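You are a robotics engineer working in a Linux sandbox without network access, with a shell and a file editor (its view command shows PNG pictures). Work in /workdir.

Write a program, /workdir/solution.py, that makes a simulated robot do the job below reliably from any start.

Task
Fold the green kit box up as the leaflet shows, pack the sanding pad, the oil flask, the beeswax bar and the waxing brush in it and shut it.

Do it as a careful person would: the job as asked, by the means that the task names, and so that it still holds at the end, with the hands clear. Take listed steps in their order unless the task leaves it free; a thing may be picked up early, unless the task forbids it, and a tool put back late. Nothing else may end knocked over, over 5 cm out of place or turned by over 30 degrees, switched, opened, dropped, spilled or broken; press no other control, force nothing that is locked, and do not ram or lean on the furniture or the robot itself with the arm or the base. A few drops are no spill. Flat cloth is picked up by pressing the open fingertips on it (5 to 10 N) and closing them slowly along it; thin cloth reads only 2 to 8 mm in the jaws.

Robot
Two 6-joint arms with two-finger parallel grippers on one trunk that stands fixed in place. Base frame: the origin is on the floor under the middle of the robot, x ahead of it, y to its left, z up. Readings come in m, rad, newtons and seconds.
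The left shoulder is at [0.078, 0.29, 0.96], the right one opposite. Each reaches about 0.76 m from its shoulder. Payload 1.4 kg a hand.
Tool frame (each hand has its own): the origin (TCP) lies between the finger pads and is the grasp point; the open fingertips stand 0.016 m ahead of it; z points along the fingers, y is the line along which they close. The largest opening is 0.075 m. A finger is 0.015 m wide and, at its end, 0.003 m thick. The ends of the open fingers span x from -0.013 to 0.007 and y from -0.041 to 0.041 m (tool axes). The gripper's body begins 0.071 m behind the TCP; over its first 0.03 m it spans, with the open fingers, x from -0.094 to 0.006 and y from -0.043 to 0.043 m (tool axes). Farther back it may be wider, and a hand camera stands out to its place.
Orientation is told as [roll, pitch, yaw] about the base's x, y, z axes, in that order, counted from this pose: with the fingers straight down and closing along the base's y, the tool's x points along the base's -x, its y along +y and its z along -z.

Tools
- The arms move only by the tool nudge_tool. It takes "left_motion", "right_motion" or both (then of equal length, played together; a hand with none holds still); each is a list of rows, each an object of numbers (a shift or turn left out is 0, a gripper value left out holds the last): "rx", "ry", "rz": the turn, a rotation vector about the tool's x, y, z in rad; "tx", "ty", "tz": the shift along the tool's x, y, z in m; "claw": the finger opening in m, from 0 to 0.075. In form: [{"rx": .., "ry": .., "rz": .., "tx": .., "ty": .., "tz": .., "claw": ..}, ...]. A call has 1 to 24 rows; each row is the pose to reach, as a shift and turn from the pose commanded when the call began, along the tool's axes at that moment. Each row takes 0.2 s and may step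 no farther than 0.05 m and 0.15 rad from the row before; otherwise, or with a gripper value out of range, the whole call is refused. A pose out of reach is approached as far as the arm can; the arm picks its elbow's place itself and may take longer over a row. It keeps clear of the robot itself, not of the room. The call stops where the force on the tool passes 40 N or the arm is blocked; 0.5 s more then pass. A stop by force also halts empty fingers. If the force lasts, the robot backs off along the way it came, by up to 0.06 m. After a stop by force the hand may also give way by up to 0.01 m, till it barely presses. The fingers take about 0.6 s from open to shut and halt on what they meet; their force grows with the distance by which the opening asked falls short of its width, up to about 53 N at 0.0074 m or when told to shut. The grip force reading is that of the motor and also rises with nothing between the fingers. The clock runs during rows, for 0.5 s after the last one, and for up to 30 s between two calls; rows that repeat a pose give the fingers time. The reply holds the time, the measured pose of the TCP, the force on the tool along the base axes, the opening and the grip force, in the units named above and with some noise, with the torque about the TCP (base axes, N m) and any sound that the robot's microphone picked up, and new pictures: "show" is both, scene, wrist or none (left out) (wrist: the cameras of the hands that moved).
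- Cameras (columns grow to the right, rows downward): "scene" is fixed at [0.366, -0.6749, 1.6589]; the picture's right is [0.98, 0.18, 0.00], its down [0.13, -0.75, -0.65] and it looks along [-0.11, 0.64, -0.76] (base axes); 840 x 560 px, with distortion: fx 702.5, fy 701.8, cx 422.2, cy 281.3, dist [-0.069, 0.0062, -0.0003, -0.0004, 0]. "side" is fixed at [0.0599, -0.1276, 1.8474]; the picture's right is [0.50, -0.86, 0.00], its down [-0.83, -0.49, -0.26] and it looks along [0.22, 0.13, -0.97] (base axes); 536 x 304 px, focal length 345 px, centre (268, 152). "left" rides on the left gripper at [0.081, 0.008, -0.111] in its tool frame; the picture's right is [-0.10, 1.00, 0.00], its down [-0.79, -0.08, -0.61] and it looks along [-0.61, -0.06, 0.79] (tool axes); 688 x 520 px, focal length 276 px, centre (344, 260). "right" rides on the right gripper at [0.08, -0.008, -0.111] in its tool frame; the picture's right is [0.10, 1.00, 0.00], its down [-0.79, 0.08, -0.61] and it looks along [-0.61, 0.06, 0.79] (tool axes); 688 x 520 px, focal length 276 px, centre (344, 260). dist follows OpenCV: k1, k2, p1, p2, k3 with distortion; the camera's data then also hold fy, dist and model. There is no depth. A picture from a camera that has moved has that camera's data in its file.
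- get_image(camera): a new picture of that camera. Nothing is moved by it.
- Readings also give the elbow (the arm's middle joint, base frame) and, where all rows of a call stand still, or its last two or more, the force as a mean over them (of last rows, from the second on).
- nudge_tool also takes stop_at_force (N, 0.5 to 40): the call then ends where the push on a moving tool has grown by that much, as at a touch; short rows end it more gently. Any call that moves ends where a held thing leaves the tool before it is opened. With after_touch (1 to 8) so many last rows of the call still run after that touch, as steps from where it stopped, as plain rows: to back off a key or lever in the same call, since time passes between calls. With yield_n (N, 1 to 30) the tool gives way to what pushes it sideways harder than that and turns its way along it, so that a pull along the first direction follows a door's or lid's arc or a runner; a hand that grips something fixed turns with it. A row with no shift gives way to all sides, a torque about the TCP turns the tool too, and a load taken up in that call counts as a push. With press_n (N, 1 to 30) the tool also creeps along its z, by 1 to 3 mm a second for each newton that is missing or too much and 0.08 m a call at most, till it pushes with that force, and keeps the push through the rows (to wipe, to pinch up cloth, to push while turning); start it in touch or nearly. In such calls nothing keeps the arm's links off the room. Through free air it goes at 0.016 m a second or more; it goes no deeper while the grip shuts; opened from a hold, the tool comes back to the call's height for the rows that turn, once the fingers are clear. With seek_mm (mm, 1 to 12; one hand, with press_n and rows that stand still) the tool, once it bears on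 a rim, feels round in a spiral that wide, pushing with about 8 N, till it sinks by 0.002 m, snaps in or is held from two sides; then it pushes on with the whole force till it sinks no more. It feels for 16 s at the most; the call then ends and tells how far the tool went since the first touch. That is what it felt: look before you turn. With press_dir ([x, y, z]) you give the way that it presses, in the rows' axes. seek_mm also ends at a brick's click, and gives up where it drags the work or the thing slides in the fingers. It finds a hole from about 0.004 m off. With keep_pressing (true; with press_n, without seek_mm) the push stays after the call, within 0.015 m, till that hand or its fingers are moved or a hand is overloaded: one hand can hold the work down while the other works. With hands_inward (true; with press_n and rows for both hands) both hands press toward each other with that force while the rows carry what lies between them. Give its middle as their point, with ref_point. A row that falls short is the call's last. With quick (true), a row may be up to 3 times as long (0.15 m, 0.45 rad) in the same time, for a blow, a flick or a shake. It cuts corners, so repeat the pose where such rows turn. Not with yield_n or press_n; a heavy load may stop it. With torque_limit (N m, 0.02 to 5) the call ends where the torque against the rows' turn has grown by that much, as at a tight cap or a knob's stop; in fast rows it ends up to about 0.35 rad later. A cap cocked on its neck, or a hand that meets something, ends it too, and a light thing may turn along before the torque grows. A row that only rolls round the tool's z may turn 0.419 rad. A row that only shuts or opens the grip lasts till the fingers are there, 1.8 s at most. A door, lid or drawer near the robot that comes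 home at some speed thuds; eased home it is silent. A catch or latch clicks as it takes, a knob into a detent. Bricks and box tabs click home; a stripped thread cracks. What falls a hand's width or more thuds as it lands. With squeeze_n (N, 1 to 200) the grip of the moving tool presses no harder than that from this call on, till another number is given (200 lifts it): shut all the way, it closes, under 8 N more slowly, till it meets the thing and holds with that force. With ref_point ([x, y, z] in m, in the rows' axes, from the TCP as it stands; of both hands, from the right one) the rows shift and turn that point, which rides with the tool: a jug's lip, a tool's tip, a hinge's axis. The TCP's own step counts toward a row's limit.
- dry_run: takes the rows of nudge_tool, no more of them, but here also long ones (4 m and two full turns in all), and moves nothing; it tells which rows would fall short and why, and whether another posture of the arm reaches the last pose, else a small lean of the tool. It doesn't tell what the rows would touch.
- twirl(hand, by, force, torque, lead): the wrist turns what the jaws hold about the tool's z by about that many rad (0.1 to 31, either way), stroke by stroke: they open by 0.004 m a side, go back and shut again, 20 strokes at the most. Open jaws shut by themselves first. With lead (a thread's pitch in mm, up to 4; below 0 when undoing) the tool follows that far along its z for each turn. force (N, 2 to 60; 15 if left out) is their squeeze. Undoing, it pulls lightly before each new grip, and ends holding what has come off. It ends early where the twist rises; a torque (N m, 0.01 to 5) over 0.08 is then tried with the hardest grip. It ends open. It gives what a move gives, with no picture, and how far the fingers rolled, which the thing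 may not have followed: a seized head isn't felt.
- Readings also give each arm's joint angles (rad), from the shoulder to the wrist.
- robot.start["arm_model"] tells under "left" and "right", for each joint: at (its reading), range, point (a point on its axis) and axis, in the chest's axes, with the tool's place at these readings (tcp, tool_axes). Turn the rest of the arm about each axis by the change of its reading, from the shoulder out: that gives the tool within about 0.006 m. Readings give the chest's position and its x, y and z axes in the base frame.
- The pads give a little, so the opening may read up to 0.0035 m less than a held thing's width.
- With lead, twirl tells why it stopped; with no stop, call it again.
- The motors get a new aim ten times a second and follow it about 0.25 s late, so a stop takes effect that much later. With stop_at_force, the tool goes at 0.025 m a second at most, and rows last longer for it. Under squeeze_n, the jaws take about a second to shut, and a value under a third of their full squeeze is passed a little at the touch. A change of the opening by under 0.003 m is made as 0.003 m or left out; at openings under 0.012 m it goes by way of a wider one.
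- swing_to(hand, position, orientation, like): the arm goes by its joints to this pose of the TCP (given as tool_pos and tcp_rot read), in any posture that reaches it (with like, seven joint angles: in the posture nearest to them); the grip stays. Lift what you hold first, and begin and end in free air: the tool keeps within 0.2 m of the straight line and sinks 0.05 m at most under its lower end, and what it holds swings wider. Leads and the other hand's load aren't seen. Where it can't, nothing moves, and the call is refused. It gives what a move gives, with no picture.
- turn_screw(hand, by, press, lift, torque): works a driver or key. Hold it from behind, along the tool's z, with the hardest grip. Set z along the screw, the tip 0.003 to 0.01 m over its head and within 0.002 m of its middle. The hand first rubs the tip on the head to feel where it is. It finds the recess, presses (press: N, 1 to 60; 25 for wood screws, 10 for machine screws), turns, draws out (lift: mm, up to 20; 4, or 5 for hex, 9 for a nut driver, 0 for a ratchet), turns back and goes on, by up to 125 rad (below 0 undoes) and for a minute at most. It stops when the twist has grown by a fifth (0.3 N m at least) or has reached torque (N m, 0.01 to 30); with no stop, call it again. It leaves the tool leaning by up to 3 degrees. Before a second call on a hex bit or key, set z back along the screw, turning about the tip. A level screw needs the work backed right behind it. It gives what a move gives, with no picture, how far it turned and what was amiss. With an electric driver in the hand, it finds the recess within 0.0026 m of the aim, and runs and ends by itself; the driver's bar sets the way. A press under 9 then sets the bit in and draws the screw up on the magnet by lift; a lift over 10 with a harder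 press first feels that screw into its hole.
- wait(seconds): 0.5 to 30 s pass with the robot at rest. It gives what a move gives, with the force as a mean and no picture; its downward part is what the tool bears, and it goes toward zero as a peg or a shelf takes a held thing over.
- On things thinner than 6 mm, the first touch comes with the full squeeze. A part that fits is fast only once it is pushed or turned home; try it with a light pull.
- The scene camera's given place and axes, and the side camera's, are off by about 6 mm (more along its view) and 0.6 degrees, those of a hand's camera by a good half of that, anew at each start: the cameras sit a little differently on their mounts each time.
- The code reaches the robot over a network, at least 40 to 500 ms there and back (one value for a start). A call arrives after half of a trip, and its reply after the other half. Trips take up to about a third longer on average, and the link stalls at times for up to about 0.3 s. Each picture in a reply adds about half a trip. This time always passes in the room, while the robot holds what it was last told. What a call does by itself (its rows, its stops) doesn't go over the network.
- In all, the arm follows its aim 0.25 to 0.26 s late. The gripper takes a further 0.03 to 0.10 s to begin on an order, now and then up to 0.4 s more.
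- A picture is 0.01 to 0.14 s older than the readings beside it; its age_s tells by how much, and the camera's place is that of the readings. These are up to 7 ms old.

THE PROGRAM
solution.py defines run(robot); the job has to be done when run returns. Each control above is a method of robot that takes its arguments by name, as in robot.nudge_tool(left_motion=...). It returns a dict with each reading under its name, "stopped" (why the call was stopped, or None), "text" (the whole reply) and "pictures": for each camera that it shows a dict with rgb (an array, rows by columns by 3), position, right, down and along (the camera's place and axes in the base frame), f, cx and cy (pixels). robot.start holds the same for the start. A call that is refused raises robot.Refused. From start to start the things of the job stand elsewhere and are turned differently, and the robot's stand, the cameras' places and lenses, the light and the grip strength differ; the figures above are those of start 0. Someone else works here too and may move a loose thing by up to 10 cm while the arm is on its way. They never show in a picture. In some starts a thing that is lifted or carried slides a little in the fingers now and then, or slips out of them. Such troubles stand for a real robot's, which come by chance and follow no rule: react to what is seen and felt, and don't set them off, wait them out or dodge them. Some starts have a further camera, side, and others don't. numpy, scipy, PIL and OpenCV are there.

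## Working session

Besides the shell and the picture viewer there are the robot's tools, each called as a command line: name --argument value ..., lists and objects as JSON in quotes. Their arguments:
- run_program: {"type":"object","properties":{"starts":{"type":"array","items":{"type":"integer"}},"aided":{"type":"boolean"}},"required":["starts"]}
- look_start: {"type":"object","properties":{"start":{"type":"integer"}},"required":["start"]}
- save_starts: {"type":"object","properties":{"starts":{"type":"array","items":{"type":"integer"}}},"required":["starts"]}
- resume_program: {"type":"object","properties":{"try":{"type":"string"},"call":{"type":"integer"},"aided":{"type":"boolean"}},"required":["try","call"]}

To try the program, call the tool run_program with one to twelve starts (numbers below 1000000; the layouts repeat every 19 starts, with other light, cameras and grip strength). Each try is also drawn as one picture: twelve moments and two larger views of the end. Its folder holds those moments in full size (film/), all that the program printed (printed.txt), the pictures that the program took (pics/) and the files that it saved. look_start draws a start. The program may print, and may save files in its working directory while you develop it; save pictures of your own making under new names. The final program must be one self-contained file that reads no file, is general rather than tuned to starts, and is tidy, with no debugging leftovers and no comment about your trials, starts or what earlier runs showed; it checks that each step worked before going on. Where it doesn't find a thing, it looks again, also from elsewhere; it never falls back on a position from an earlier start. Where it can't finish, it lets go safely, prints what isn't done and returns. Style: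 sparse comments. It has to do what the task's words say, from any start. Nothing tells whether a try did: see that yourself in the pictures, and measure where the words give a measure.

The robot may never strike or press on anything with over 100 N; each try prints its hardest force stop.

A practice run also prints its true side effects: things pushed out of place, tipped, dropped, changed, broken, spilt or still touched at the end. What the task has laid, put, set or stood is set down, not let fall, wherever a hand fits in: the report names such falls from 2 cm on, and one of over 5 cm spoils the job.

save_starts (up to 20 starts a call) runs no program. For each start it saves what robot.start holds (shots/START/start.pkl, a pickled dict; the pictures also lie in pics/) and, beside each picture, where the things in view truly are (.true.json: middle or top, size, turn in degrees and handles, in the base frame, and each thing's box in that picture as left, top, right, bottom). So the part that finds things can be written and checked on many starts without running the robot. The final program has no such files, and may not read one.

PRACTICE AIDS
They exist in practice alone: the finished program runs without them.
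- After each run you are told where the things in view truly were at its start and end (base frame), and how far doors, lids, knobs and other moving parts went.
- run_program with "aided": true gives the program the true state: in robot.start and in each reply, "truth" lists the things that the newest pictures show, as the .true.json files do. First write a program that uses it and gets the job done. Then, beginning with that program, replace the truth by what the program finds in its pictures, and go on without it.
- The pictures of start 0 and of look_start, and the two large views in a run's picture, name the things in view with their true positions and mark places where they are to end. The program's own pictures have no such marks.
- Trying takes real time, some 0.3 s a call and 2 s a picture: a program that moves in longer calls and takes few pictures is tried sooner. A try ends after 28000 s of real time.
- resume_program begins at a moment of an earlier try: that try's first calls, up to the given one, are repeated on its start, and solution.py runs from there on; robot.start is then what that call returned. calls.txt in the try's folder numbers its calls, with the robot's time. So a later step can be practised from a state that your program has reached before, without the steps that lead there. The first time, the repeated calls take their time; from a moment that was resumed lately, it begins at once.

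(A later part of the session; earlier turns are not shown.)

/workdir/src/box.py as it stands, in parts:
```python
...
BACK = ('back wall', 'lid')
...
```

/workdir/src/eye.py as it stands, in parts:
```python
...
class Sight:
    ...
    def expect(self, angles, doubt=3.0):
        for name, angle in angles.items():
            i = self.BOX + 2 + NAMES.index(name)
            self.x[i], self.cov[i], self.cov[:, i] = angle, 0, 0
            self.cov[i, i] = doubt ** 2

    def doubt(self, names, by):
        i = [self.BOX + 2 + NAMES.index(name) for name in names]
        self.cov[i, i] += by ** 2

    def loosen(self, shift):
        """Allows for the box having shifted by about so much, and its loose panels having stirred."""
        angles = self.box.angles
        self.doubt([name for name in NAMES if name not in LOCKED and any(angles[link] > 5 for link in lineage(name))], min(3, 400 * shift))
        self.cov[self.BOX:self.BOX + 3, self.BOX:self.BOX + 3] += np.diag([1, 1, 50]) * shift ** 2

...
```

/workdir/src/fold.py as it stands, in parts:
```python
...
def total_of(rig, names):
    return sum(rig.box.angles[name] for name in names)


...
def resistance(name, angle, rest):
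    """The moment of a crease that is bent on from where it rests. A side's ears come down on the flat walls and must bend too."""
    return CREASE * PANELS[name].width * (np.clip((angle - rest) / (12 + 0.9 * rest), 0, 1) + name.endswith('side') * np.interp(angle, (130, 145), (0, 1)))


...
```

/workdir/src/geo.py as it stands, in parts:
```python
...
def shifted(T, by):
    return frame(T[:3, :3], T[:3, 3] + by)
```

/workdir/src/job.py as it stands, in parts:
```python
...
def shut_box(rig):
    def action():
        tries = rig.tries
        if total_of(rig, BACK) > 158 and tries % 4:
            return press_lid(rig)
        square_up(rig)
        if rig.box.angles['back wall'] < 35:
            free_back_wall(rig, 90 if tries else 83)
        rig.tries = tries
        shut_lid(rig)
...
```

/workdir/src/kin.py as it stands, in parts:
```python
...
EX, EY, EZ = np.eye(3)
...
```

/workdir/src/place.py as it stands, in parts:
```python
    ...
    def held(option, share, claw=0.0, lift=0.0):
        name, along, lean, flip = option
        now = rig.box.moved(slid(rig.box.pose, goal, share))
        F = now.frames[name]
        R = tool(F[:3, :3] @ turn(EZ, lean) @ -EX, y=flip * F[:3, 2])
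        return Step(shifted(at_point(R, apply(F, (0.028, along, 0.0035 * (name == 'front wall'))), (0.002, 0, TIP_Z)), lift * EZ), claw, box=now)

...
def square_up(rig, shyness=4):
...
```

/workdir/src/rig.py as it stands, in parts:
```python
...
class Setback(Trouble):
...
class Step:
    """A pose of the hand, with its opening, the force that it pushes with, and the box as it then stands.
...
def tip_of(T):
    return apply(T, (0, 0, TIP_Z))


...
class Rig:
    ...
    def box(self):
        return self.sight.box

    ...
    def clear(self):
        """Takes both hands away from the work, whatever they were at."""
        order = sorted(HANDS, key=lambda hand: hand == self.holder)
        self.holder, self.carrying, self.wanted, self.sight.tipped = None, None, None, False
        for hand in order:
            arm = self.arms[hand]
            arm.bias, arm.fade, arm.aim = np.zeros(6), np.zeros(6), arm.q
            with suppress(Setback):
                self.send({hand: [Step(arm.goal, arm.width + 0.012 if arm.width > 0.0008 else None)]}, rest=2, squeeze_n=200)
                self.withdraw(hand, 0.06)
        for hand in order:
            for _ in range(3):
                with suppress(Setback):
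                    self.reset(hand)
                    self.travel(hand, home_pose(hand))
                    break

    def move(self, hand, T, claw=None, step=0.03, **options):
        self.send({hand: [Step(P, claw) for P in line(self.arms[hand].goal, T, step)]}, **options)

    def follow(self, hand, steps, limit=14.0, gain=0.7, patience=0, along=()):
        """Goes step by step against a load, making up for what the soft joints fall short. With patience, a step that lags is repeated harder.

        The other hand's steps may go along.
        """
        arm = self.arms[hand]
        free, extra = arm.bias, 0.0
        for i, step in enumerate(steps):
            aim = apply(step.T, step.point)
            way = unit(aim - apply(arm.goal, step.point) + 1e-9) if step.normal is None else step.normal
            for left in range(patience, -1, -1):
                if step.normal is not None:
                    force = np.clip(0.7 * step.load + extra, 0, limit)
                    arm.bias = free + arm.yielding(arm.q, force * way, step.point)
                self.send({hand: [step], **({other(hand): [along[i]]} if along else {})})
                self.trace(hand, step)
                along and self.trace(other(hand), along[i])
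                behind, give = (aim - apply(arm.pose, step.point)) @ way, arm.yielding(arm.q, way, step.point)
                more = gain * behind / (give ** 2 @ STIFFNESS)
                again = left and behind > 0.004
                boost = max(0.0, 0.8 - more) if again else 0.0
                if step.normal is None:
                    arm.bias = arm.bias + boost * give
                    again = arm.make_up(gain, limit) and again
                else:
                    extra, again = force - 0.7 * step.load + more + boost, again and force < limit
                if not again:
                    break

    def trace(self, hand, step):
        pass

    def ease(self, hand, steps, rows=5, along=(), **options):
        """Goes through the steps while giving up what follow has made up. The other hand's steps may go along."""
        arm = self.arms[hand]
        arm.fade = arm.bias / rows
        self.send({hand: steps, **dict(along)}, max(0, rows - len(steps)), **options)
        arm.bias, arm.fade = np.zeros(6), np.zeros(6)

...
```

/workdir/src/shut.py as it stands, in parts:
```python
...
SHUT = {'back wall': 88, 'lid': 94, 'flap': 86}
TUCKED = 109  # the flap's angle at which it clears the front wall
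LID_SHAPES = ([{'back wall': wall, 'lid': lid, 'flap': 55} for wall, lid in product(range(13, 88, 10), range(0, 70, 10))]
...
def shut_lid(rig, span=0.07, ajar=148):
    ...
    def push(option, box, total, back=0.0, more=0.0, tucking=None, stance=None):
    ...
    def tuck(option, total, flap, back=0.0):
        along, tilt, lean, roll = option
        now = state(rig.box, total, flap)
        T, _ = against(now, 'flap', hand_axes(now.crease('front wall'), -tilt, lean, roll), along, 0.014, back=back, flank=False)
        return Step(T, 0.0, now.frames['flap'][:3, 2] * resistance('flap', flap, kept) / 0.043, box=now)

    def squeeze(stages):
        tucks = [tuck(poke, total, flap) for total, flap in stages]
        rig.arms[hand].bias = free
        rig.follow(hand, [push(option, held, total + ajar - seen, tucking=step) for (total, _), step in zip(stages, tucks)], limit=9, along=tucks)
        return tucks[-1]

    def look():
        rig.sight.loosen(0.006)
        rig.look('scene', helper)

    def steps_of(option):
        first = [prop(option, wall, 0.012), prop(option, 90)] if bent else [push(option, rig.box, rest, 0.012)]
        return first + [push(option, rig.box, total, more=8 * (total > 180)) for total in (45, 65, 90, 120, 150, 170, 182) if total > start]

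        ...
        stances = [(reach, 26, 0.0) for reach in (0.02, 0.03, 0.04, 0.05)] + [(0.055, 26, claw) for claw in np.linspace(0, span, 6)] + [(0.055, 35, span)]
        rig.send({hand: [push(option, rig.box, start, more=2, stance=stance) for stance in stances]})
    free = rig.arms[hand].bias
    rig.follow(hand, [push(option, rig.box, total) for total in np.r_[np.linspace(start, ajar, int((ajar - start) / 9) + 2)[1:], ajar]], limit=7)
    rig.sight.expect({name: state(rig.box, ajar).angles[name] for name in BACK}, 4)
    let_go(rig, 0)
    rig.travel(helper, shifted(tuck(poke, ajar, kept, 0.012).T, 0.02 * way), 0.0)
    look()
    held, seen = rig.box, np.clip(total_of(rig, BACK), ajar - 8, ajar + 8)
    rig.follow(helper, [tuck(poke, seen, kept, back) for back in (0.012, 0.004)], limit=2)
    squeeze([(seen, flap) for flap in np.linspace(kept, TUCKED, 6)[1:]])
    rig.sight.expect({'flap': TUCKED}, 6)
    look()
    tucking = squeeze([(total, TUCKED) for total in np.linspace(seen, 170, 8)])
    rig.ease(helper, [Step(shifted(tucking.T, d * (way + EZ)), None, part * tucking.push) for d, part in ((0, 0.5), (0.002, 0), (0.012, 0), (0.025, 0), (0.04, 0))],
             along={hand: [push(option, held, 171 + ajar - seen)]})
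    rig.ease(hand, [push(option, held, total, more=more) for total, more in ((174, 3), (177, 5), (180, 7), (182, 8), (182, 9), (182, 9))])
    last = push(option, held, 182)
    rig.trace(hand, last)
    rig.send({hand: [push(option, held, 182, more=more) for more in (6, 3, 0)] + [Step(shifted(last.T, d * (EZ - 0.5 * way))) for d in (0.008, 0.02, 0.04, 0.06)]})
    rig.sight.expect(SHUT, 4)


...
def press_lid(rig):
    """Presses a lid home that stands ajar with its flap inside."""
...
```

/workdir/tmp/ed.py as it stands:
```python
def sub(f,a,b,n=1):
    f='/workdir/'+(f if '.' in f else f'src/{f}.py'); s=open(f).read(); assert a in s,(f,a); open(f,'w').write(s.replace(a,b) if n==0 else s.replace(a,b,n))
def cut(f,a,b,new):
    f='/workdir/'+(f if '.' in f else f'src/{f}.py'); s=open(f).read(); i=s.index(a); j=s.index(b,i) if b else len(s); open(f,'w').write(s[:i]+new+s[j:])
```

View /workdir/tmp/a.png

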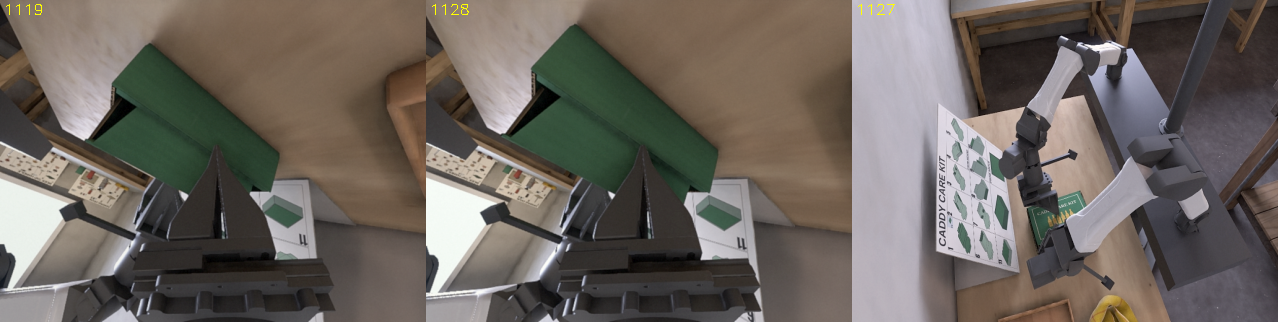

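```bash
cd /workdir && python3 - <<'E'
import sys; sys.path.insert(0,'tmp')
from ed import *
sub('shut',"TUCKED = 109  # the flap's angle at which it clears the front wall","TUCKED = 113  # the flap's angle at which it clears the front wall")
sub('shut',"resistance('flap', flap, kept) / 0.043","resistance('flap', flap, kept) / 0.037")
cut('shut',"    def squeeze(stages):","    def steps_of(option):",'''    def squeeze(stages):
        """Under the tuck's load the lid sinks a little, which the pushing hand allows for."""
        tucks = [tuck(poke, total, flap) for total, flap in stages]
        sunk = [np.interp(flap, (kept, TUCKED), (0, 2)) for _, flap in stages]
        rig.arms[hand].bias = free
        rig.follow(hand, [push(option, held, total - by + ajar - seen, tucking=step) for (total, _), by, step in zip(stages, sunk, tucks)], limit=9, along=tucks)
        return tucks[-1]

    def look():
        rig.sight.loosen(0.006)
        rig.look('scene', helper)

''')
cut('shut',"    held, seen = rig.box, np.clip(","    rig.ease(hand, [push(option, held, total, more=more)",'''    for _ in range(3):
        held, rig.arms[hand].bias = rig.box, free
        rig.follow(hand, [push(option, held, ajar)], limit=7)
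        rig.sight.doubt(BACK, 2)
        look()
        if np.linalg.norm((rig.box.pose - held.pose)[:3, 3]) < 0.003:
            break
    seen = np.clip(total_of(rig, BACK), ajar - 8, ajar + 8)
    rig.follow(helper, [tuck(poke, seen, kept, back) for back in (0.012, 0.004)], limit=2)
    squeeze([(seen, flap) for flap in np.linspace(kept, TUCKED, 6)[1:]])
    rig.sight.expect({'flap': TUCKED}, 6)
    look()
    tucking = squeeze([(total, TUCKED) for total in np.linspace(seen, 170, 8)])
    on_rim = (tip_of(rig.arms[helper].pose) - tip_of(tucking.T))[2] > 0.013
    rig.ease(helper, [Step(shifted(tucking.T, d * (way + EZ)), None, part * tucking.push) for d, part in ((0, 0.5), (0.002, 0), (0.012, 0), (0.025, 0), (0.04, 0))],
             along={hand: [push(option, held, (155 if on_rim else 171) + ajar - seen)]})
    if on_rim:
        rig.ease(hand, [push(option, held, total) for total in (148, 140)])
        raise Setback('the flap has come down on the rim')
''')
E
sed -n 78,118p src/shut.py; cat tmp/b4.py | head -30; grep -h "l li:8[12] err\|r li:8[12] err" runs/051*/log.txt | grep "w 0/0" | sed 's/load.*bw=/bw=/; s/ls=.*//' | awk '{printf "%s | ", $0; if (NR%2==0) print ""}' | cut -c1-170 | head -12
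```

```text
    poke, cost = rig.choose(helper, options, lambda o: [tuck(o, ajar, kept, 0.012), tuck(o, 165, TUCKED)], rig.swept(hand, steps_of(option)[-3:-1]), 400)
    if poke is None:
        raise Setback('no way to tuck the flap in')
    say(f'{helper[0]} tuck', poke, f'cost {cost:.1f}')

    if rest < 140:
        hold_rim(rig, helper, [steps_of(option)[0]] + [push(option, rig.box, total) for total in (min(start, 130), 143)])
    approach(rig, hand, lambda: steps_of(option)[0].T, steps_of(option)[0].claw)
    if bent:
        rig.follow(hand, [prop(option, angle) for angle in np.linspace(wall, 98, 7)], limit=6)
        rig.ease(hand, [Step(shifted(prop(option, 94).T, z * EZ)) for z in (0.005, 0.012, 0.02, 0.028, 0.028)])
        stances = [(reach, 26, 0.0) for reach in (0.02, 0.03, 0.04, 0.05)] + [(0.055, 26, claw) for claw in np.linspace(0, span, 6)] + [(0.055, 35, span)]
        rig.send({hand: [push(option, rig.box, start, more=2, stance=stance) for stance in stances]})
    free = rig.arms[hand].bias
    rig.follow(hand, [push(option, rig.box, total) for total in np.r_[np.linspace(start, ajar, int((ajar - start) / 9) + 2)[1:], ajar]], limit=7)
    rig.sight.expect({name: state(rig.box, ajar).angles[name] for name in BACK}, 4)
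    let_go(rig, 0)
    rig.travel(helper, shifted(tuck(poke, ajar, kept, 0.012).T, 0.02 * way), 0.0)
    look()
    for _ in range(3):
        held, rig.arms[hand].bias = rig.box, free
        rig.follow(hand, [push(option, held, ajar)], limit=7)
        rig.sight.doubt(BACK, 2)
        look()
        if np.linalg.norm((rig.box.pose - held.pose)[:3, 3]) < 0.003:
            break
    seen = np.clip(total_of(rig, BACK), ajar - 8, ajar + 8)
    rig.follow(helper, [tuck(poke, seen, kept, back) for back in (0.012, 0.004)], limit=2)
    squeeze([(seen, flap) for flap in np.linspace(kept, TUCKED, 6)[1:]])
    rig.sight.expect({'flap': TUCKED}, 6)
    look()
    tucking = squeeze([(total, TUCKED) for total in np.linspace(seen, 170, 8)])
    on_rim = (tip_of(rig.arms[helper].pose) - tip_of(tucking.T))[2] > 0.013
    rig.ease(helper, [Step(shifted(tucking.T, d * (way + EZ)), None, part * tucking.push) for d, part in ((0, 0.5), (0.002, 0), (0.012, 0), (0.025, 0), (0.04, 0))],
             along={hand: [push(option, held, (155 if on_rim else 171) + ajar - seen)]})
    if on_rim:
        rig.ease(hand, [push(option, held, total) for total in (148, 140)])
        raise Setback('the flap has come down on the rim')
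    rig.ease(hand, [push(option, held, total, more=more) for total, more in ((174, 3), (177, 5), (180, 7), (182, 8), (182, 9), (182, 9))])
    last = push(option, held, 182)
    rig.trace(hand, last)
exec(open('/workdir/tmp/rl.py').read())
def see_lid(g): g.clear(); g.look(); g.peek(); say('=>',g.status()); g.hist.append('/'.join(f"{g.true[k]:.0f}" for k in ('back wall','lid','flap')))
SHUT_TRIES=2
def _look2(g,*c):
    _look(g,*c); g.sight.expect({k:g.true[k]+RNG.normal(0,.8) for k in ('back wall','lid','flap')},2); return True
DevRig.look=_look2
def shutter(n,seed,bw=17,li=0,fl=52,ears=84,err=0.003):
    c=restore(DevRig.__new__(DevRig),open(f'/workdir/tmp/cov_{n}_folded.pkl','rb').read()); R=np.random.default_rng(seed)
    r=sim.Sim(n,seed=seed); P=c.box.pose; a=np.arctan2(P[1,0],P[0,0])
    r.d.qpos[:7]=np.r_[P[:2,3],.7415,np.cos(a/2),0,0,np.sin(a/2)]
    for k,b in zip(ITEMS,BERTHS): i=r.m.jnt_qposadr[r.m.body(k).jntadr[0]]; r.d.qpos[i:i+7]=np.r_[apply(P,(*b,0.0135)),np.cos(a/2),0,0,np.sin(a/2)]
    for k,v in {**LOCKED,'wall top':89,'inner wall':91,'left back ear':ears,'right back ear':ears,'left lid wing':R.uniform(85,93),'right lid wing':R.uniform(85,93),'lid flap':fl,'back wall':bw+3,'lid':li}.items():
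        i=r.names.index(k); r.most[i]=rad(min(160,most(v)))*(v>0); r.m.qpos_spring[r.ih[i]]=r.d.qpos[r.ih[i]]=rad(v)
    r.latched=True
    for k in FRONT: r.m.jnt_range[r.m.joint(k).id]=rad([88.5,91.5])
    r.preset({})
    g=DevRig(r); g.verbose=False; g.peek(); g.leaflet=c.leaflet; g.span=c.span; g.hist=[]
    for h in HANDS: g.travel(h,home_pose(h))
    g.arms['right'].x[13:16]+=R.normal(0,err,3)
    g.verbose=True; g.status=lambda s=g.status: re.sub(r'(fw|wt|iw|[lr]s|[lr]fe|[lr]w)=\S+ ','',s())
    try: shut_box(g)
    except Trouble as e: g.hist.append(str(e))
    L=open(LOG.name).read()
    return f"{P[:2,3].round(3).tolist()}->{g.true_pose()[:2,3].round(3).tolist()} {bw}/{li}: "+' '.join(g.hist)+f" maxflap {deg(r.most[r.names.index('lid flap')]):.0f} setb {re.findall('SETBACK (.{25})',L)} cost {re.findall(r'(shut|tuck|hold).*cost ([0-9]+)',L)[:3]}".replace("', '",' ').replace("'",'')
if __name__=='__main__':
    batch([('sh',shutter,int(n.split(':')[0]),int(n.split(':')[0])+100*i,eval('dict('+(n.split(':')+[''])[1]+')')) for i,n in enumerate(sys.argv[1:])])
   809 l li:82 err [ -0.6 -13.   11.8] bw=90 li=40 fl=90  |    879 l li:82 err [ -2.7 -15.1   8.7] bw=90 li=40 fl=48  | 
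   980 l li:82 err [ -2.4 -12.1   8.8] bw=90 li=40 fl=84  |    1327 l li:82 err [ 6.2 -9.2 21.3] bw=90 li=40 fl=126  | 
   897 l li:82 err [-1.9 -3.6  3.8] bw=89 li=79 fl=122  |    820 l li:82 err [-1.8 -8.6  5.3] bw=90 li=76 fl=133  | 
   838 l li:82 err [-4.1 -8.2  5.5] bw=90 li=76 fl=128  |    938 l li:82 err [-0.2 -3.5  4.1] bw=87 li=83 fl=124  | 
   805 l li:82 err [-4.7 -5.3  4.4] bw=90 li=78 fl=127  |    775 l li:82 err [-2.8 -8.2  6.2] bw=90 li=75 fl=136  | 
   874 l li:82 err [-1.4 -7.7  4.2] bw=90 li=77 fl=128  |    983 r li:82 err [ 3.5 -9.8  7. ] bw=87 li=77 fl=139  | 
   744 l li:82 err [ -2.  -13.4  14.9] bw=90 li=62 fl=-8  | 
```

```bash
cd /workdir && python3 - <<'E'
import sys; sys.path.insert(0,'tmp')
from ed import *
sub('rig',"patience=0, along=()):","patience=0, along=(), till=lambda: False):")
sub('rig',"""        The other hand's steps may go along.
        \"\"\"
        arm = self.arms[hand]
        free, extra""","""        The other hand's steps may go along. It ends early once till holds.
        \"\"\"
        arm = self.arms[hand]
        free, extra""")
sub('rig',"""                if not again:
                    break

    def trace""","""                if not again:
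                    break
            if till():
                return

    def trace""")
cut('shut',"    def squeeze(stages):","    def look():",'''    def on_rim():
        return (tip_of(rig.arms[helper].pose) - tip_of(rig.arms[helper].goal))[2] > 0.013

    def squeeze(stages):
        """Under the tuck's load the lid sinks a little, which the pushing hand allows for."""
        tucks = [tuck(poke, total, flap) for total, flap in stages]
        totals = [total + ajar - seen - np.interp(flap, (kept, TUCKED), (0, 2)) for total, flap in stages]
        rig.arms[hand].bias = free
        rig.follow(hand, [push(option, held, total, tucking=step) for total, step in zip(totals, tucks)], limit=9, along=tucks, till=on_rim)
        return tucks[-1].push

''')
cut('shut',"    tucking = squeeze([(total, TUCKED)","        raise Setback('the flap has",'''    force = squeeze([(total, TUCKED) for total in np.linspace(seen, 170, 8)])
    missed, T = on_rim(), rig.arms[helper].goal
    rig.ease(helper, [Step(shifted(T, d * (way + EZ)), None, part * force) for d, part in ((0, 0.5), (0.002, 0), (0.012, 0), (0.025, 0), (0.04, 0))],
             along={hand: [push(option, held, (152 if missed else 171) + ajar - seen)]})
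    if missed:
        rig.ease(hand, [push(option, held, total) for total in (146, 140)])
''')
sub('shut',"resistance('flap', flap, kept) / 0.037","resistance('flap', flap, kept if rest < 140 else 55) / 0.037")
sub('job',"""        if total_of(rig, BACK) > 158 and tries % 4:
            return press_lid(rig)
        square_up(rig)
""","""        if total_of(rig, BACK) > 164 and tries % 4:
            return press_lid(rig)
        if total_of(rig, BACK) < 140:
            square_up(rig)
""")
E
sed -n '/def on_rim/,/def look/p;/force = squeeze/,/rig.trace/p' src/shut.py; export OMP_NUM_THREADS=1 OPENBLAS_NUM_THREADS=1; timeout 500 python3 tmp/b4.py 9 14 18 1 2>&1 | tail -6 | cut -c1-260
```

```text
    def on_rim():
        return (tip_of(rig.arms[helper].pose) - tip_of(rig.arms[helper].goal))[2] > 0.013

    def squeeze(stages):
        """Under the tuck's load the lid sinks a little, which the pushing hand allows for."""
        tucks = [tuck(poke, total, flap) for total, flap in stages]
        totals = [total + ajar - seen - np.interp(flap, (kept, TUCKED), (0, 2)) for total, flap in stages]
        rig.arms[hand].bias = free
        rig.follow(hand, [push(option, held, total, tucking=step) for total, step in zip(totals, tucks)], limit=9, along=tucks, till=on_rim)
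        return tucks[-1].push

    def look():
    force = squeeze([(total, TUCKED) for total in np.linspace(seen, 170, 8)])
    missed, T = on_rim(), rig.arms[helper].goal
    rig.ease(helper, [Step(shifted(T, d * (way + EZ)), None, part * force) for d, part in ((0, 0.5), (0.002, 0), (0.012, 0), (0.025, 0), (0.04, 0))],
             along={hand: [push(option, held, (152 if missed else 171) + ajar - seen)]})
    if missed:
        rig.ease(hand, [push(option, held, total) for total in (146, 140)])
        raise Setback('the flap has come down on the rim')
    rig.ease(hand, [push(option, held, total, more=more) for total, more in ((174, 3), (177, 5), (180, 7), (182, 8), (182, 9), (182, 9))])
    last = push(option, held, 182)
    rig.trace(hand, last)
sh n9 s9 [0.378, 0.139]->[0.378, 0.139] 17/0: 87/96/82 maxflap 112 setb [] cost [(shut 0), (tuck 0), (hold 1)]
sh n14 s114 [0.385, 0.132]->[0.385, 0.132] 17/0: 87/95/82 maxflap 112 setb [] cost [(shut 0), (tuck 0), (hold 1)]
sh n18 s218 [0.365, 0.15]->[0.365, 0.151] 17/0: 87/96/82 maxflap 112 setb [] cost [(shut 0), (tuck 0), (hold 1)]
sh n1 s301 [0.39, 0.132]->[0.39, 0.133] 17/0: 87/96/82 maxflap 112 setb [] cost [(shut 0), (tuck 0), (hold 1)]
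```

```bash
cd /workdir && cat src/place.py; grep -n "find_box\|seek_box\|rig.leaflet\|self.leaflet" src/*.py | grep -v "^src/dev" | cut -c1-190; grep -n "def approach" -A16 src/fold.py
```

```text
# ---------------------------------------------------------------- laying the blank straight
def rim(box, names=NAMES):
    """Points along the cut edges, as spheres just over the table."""
    pts = np.vstack([apply(box.frames[name], EDGE_AT[EDGE_PANEL == NAMES.index(name)]) for name in names])
    return np.c_[pts[:, :2], np.full(len(pts), TABLE + 0.009), np.zeros(len(pts))]


def slid(start, goal, share):
    middle = frame(p=(0, -0.06, 0))
    return between(start @ middle, goal @ middle, share) @ inv(middle)


def best_place(rig, shyness=4):
    """How awkward the best pose of the box is for the arms, of those clear of the things around, and that pose; None if it lies well enough."""
    start, own = rig.box.pose, rig.box.moved(np.eye(4))
    edge, wall = rig.leaflet[0, 3] - DEPTH, rig.leaflet[0, 3]
    facing, tray = np.sign(start[0, 0]), rig.box.angles['front wall'] > 45
    ends = ((['flap'], 0.05), (['left wing', 'right wing'], 0.025)) if tray else ((['inner wall'], 0.04),)
    parts = [(rim(own, names)[::3], room) for names, room in ends]
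    whole = rim(own)[::2]
    near, far, least, behind, ahead = (0.375, 0.40, 0.125, 0.115 if rig.items else 0.097, 0.18) if tray else (0.395, 0.42, 0.06, 0.085, 0.145)

    def at(pose, spheres):
        return np.c_[apply(pose, spheres[:, :3])[:, :2], spheres[:, 2:]]

    def awkward(pose):
        x, y = pose[0, 3], pose[1, 3] * facing
        return ((deg(np.arcsin(pose[1, 0])) / 5) ** 2 + (max(0, near - x, x - far) / 0.016) ** 2 + (max(0, y - 0.15) / 0.04) ** 2 + max(0, least - y) / 0.012
                + (max(0, edge + behind - x) / 0.008) ** 2 + (max(0, x + ahead - wall) / 0.008) ** 2)

    def clearances(spheres):
        return np.array([gaps_to_block(spheres, F, ITEMS[name].low, ITEMS[name].high).min() for name, F in rig.items.items() if name != rig.wanted])

    def crowded(pose):
        cost = sum(shyness * (max(0, 1 - rig.item_gaps(at(pose, pts)).min() / room)) ** 2 for pts, room in parts)
        count = int(np.linalg.norm(at(pose, whole) - at(start, whole), axis=1).max() / 0.012) + 1
        path = np.vstack([at(slid(start, pose, t), whole) for t in np.arange(1, count + 1) / count])
        beyond = max(0, path[:, 1].max() - rig.span[1], path[:, 0].max() - max(wall - 0.01, at(start, whole)[:, 0].max()))
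        bumps = np.maximum(0, np.minimum(0.008, clearances(at(start, whole))) - clearances(path))
        return cost + (beyond / 0.01) ** 2 + ((bumps / 0.004) ** 2).sum()

    poses = [frame(turn(EZ, 90 - 90 * facing + yaw), (x, start[1, 3] + dy, TABLE))
             for yaw, x, dy in product((0, 4, -4, 8, -8, 13, -13), np.arange(0.34, 0.47, 0.0125), np.arange(-0.105, 0.11, 0.015))]
    best, pick = awkward(start) + crowded(start) - 2.5, None
    for dislike, pose in sorted(((awkward(pose) + 5 * np.linalg.norm(pose[:3, 3] - start[:3, 3]), pose) for pose in poses), key=lambda pair: pair[0]):
        if dislike >= best:
            break
        best, pick = min((best, pick), (dislike + crowded(pose), pose), key=lambda pair: pair[0])
    return best, pick


def slide(rig, goal):
    """Takes a standing wall between the jaws and draws the box over the table by it."""
    def held(option, share, claw=0.0, lift=0.0):
        name, along, lean, flip = option
        now = rig.box.moved(slid(rig.box.pose, goal, share))
        F = now.frames[name]
        R = tool(F[:3, :3] @ turn(EZ, lean) @ -EX, y=flip * F[:3, 2])
        return Step(shifted(at_point(R, apply(F, (0.028, along, 0.0035 * (name == 'front wall'))), (0.002, 0, TIP_Z)), lift * EZ), claw, box=now)

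    walls = [name for name in ('front wall', *SIDES) if rig.box.angles[name] > 65]
    options = [((along / 0.04) ** 2 + (lean / 22) ** 2, (name, along, lean, flip))
               for name, along, lean, flip in product(walls, (0, 0.035, -0.035), (0, 15, -15, 28, -28), (1, -1))]
    hand, option = assign(rig, 'shift the box', options, lambda o: [held(o, share, 0.032, lift) for share in (0, 1) for lift in (0, 0.03)])
    approach(rig, hand, lambda: held(option, 0, lift=0.04).T, 0.032)
    rig.follow(hand, [held(option, 0, 0.032, lift) for lift in (0.015, 0)], limit=2)
    rig.send({hand: [held(option, 0, claw) for claw in (0.022, 0.014, 0.007, 0)]}, rest=1, squeeze_n=200)
    count = len(line(held(option, 0).T, held(option, 1).T, 0.008, 0.03))
    rig.send({hand: [held(option, share, lift=0.004) for share in np.linspace(0, 1, count + 1)]})
    rig.follow(hand, [held(option, 1)], limit=2)
    rig.trace(hand, held(option, 1))
    rig.ease(hand, [held(option, 1, 0.032, lift) for lift in (0, 0, 0, 0.012, 0.03, 0.055)], rows=6)
    rig.sight.x[Sight.BOX:Sight.BOX + 3] = goal[0, 3], goal[1, 3], np.arctan2(goal[1, 0], goal[0, 0])


def square_up(rig, shyness=4):
    for rig.tries in range(2):
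        _, goal = best_place(rig, shyness)
        if goal is None:
            return
        say('GOAL', goal[:2, 3] * 1000, deg(np.arctan2(goal[1, 0], goal[0, 0])).round(), rig.status())
        let_go(rig)
        try:
            slide(rig, goal)
        except Setback as why:
            say('SETBACK', why)
            rig.clear()
        rig.sight.loosen(0.01)
        if not rig.look('scene', rig.worker):
            seek_box(rig)
        if rig.box.angles['front wall'] < 65:
            inspect(rig, [any_angle(name, 100, 50) for name in SIDES if rig.box.angles[name] > 50])
src/job.py:55:    if find_box(rig, pictures) < 0.6:
src/job.py:56:        seek_box(rig)
src/job.py:57:    rig.leaflet = find_leaflet(rig, pictures)
src/pack.py:40:    wall, places = rig.leaflet[0, 3], []
src/pack.py:141:        return all(min(rig.item_gaps(filling(name, F)).min(), rig.box.gaps(filling(name, F)).min(), F[0, 3] - rig.leaflet[0, 3] + DEPTH - 0.05) > 0 for F in path)
src/pack.py:201:    if rig.sight.fit(picture) < 0.6 and not rig.look('scene', 'side') and find_box(rig, rig.pictures('scene', 'side') + [picture]) < 0.6:
src/place.py:18:    edge, wall = rig.leaflet[0, 3] - DEPTH, rig.leaflet[0, 3]
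src/place.py:92:            seek_box(rig)
src/rig.py:50:        self.leaflet = frame(p=(2, 0, 0))
src/rig.py:264:                'leaflet': gaps_to_block(S, self.leaflet, (0, -0.2, 0), (0.05, 0.23, 0.31)) - np.maximum(want, 0.004),
src/survey.py:8:def find_box(rig, pictures):
src/survey.py:14:def seek_box(rig):
src/survey.py:17:        if find_box(rig, rig.pictures(*ALL_CAMERAS)) > 0.6:
src/survey.py:93:            seek_box(rig)
73:def approach(rig, hand, pose_of, claw):
74-    """Travels to a pose close to the work, looks from there, and makes up for what that shows."""
75-    rig.travel(hand, pose_of(), claw)
76-    for shift, cameras in ((0.002, [hand]), (0.001, ['scene', 'side']), (0.008, ['scene', 'side', hand])):
77-        rig.sight.loosen(shift)
78-        if rig.look(*cameras):
79-            return rig.follow(hand, [Step(pose_of())], limit=3)
80-    raise Setback('the box is not where it was')
81-
82-
83-def take_hold(rig, hand, hold):
84-    def step(tipped=False):
85-        rig.sight.tipped = tipped
86-        return hold_steps(rig.box, hold)[0]
87-
88-    approach(rig, hand, lambda: shifted(step().T, 0.012 * EZ), 0.0)
89-    above, last = step().T, step(hold[0] == 'lid')
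```

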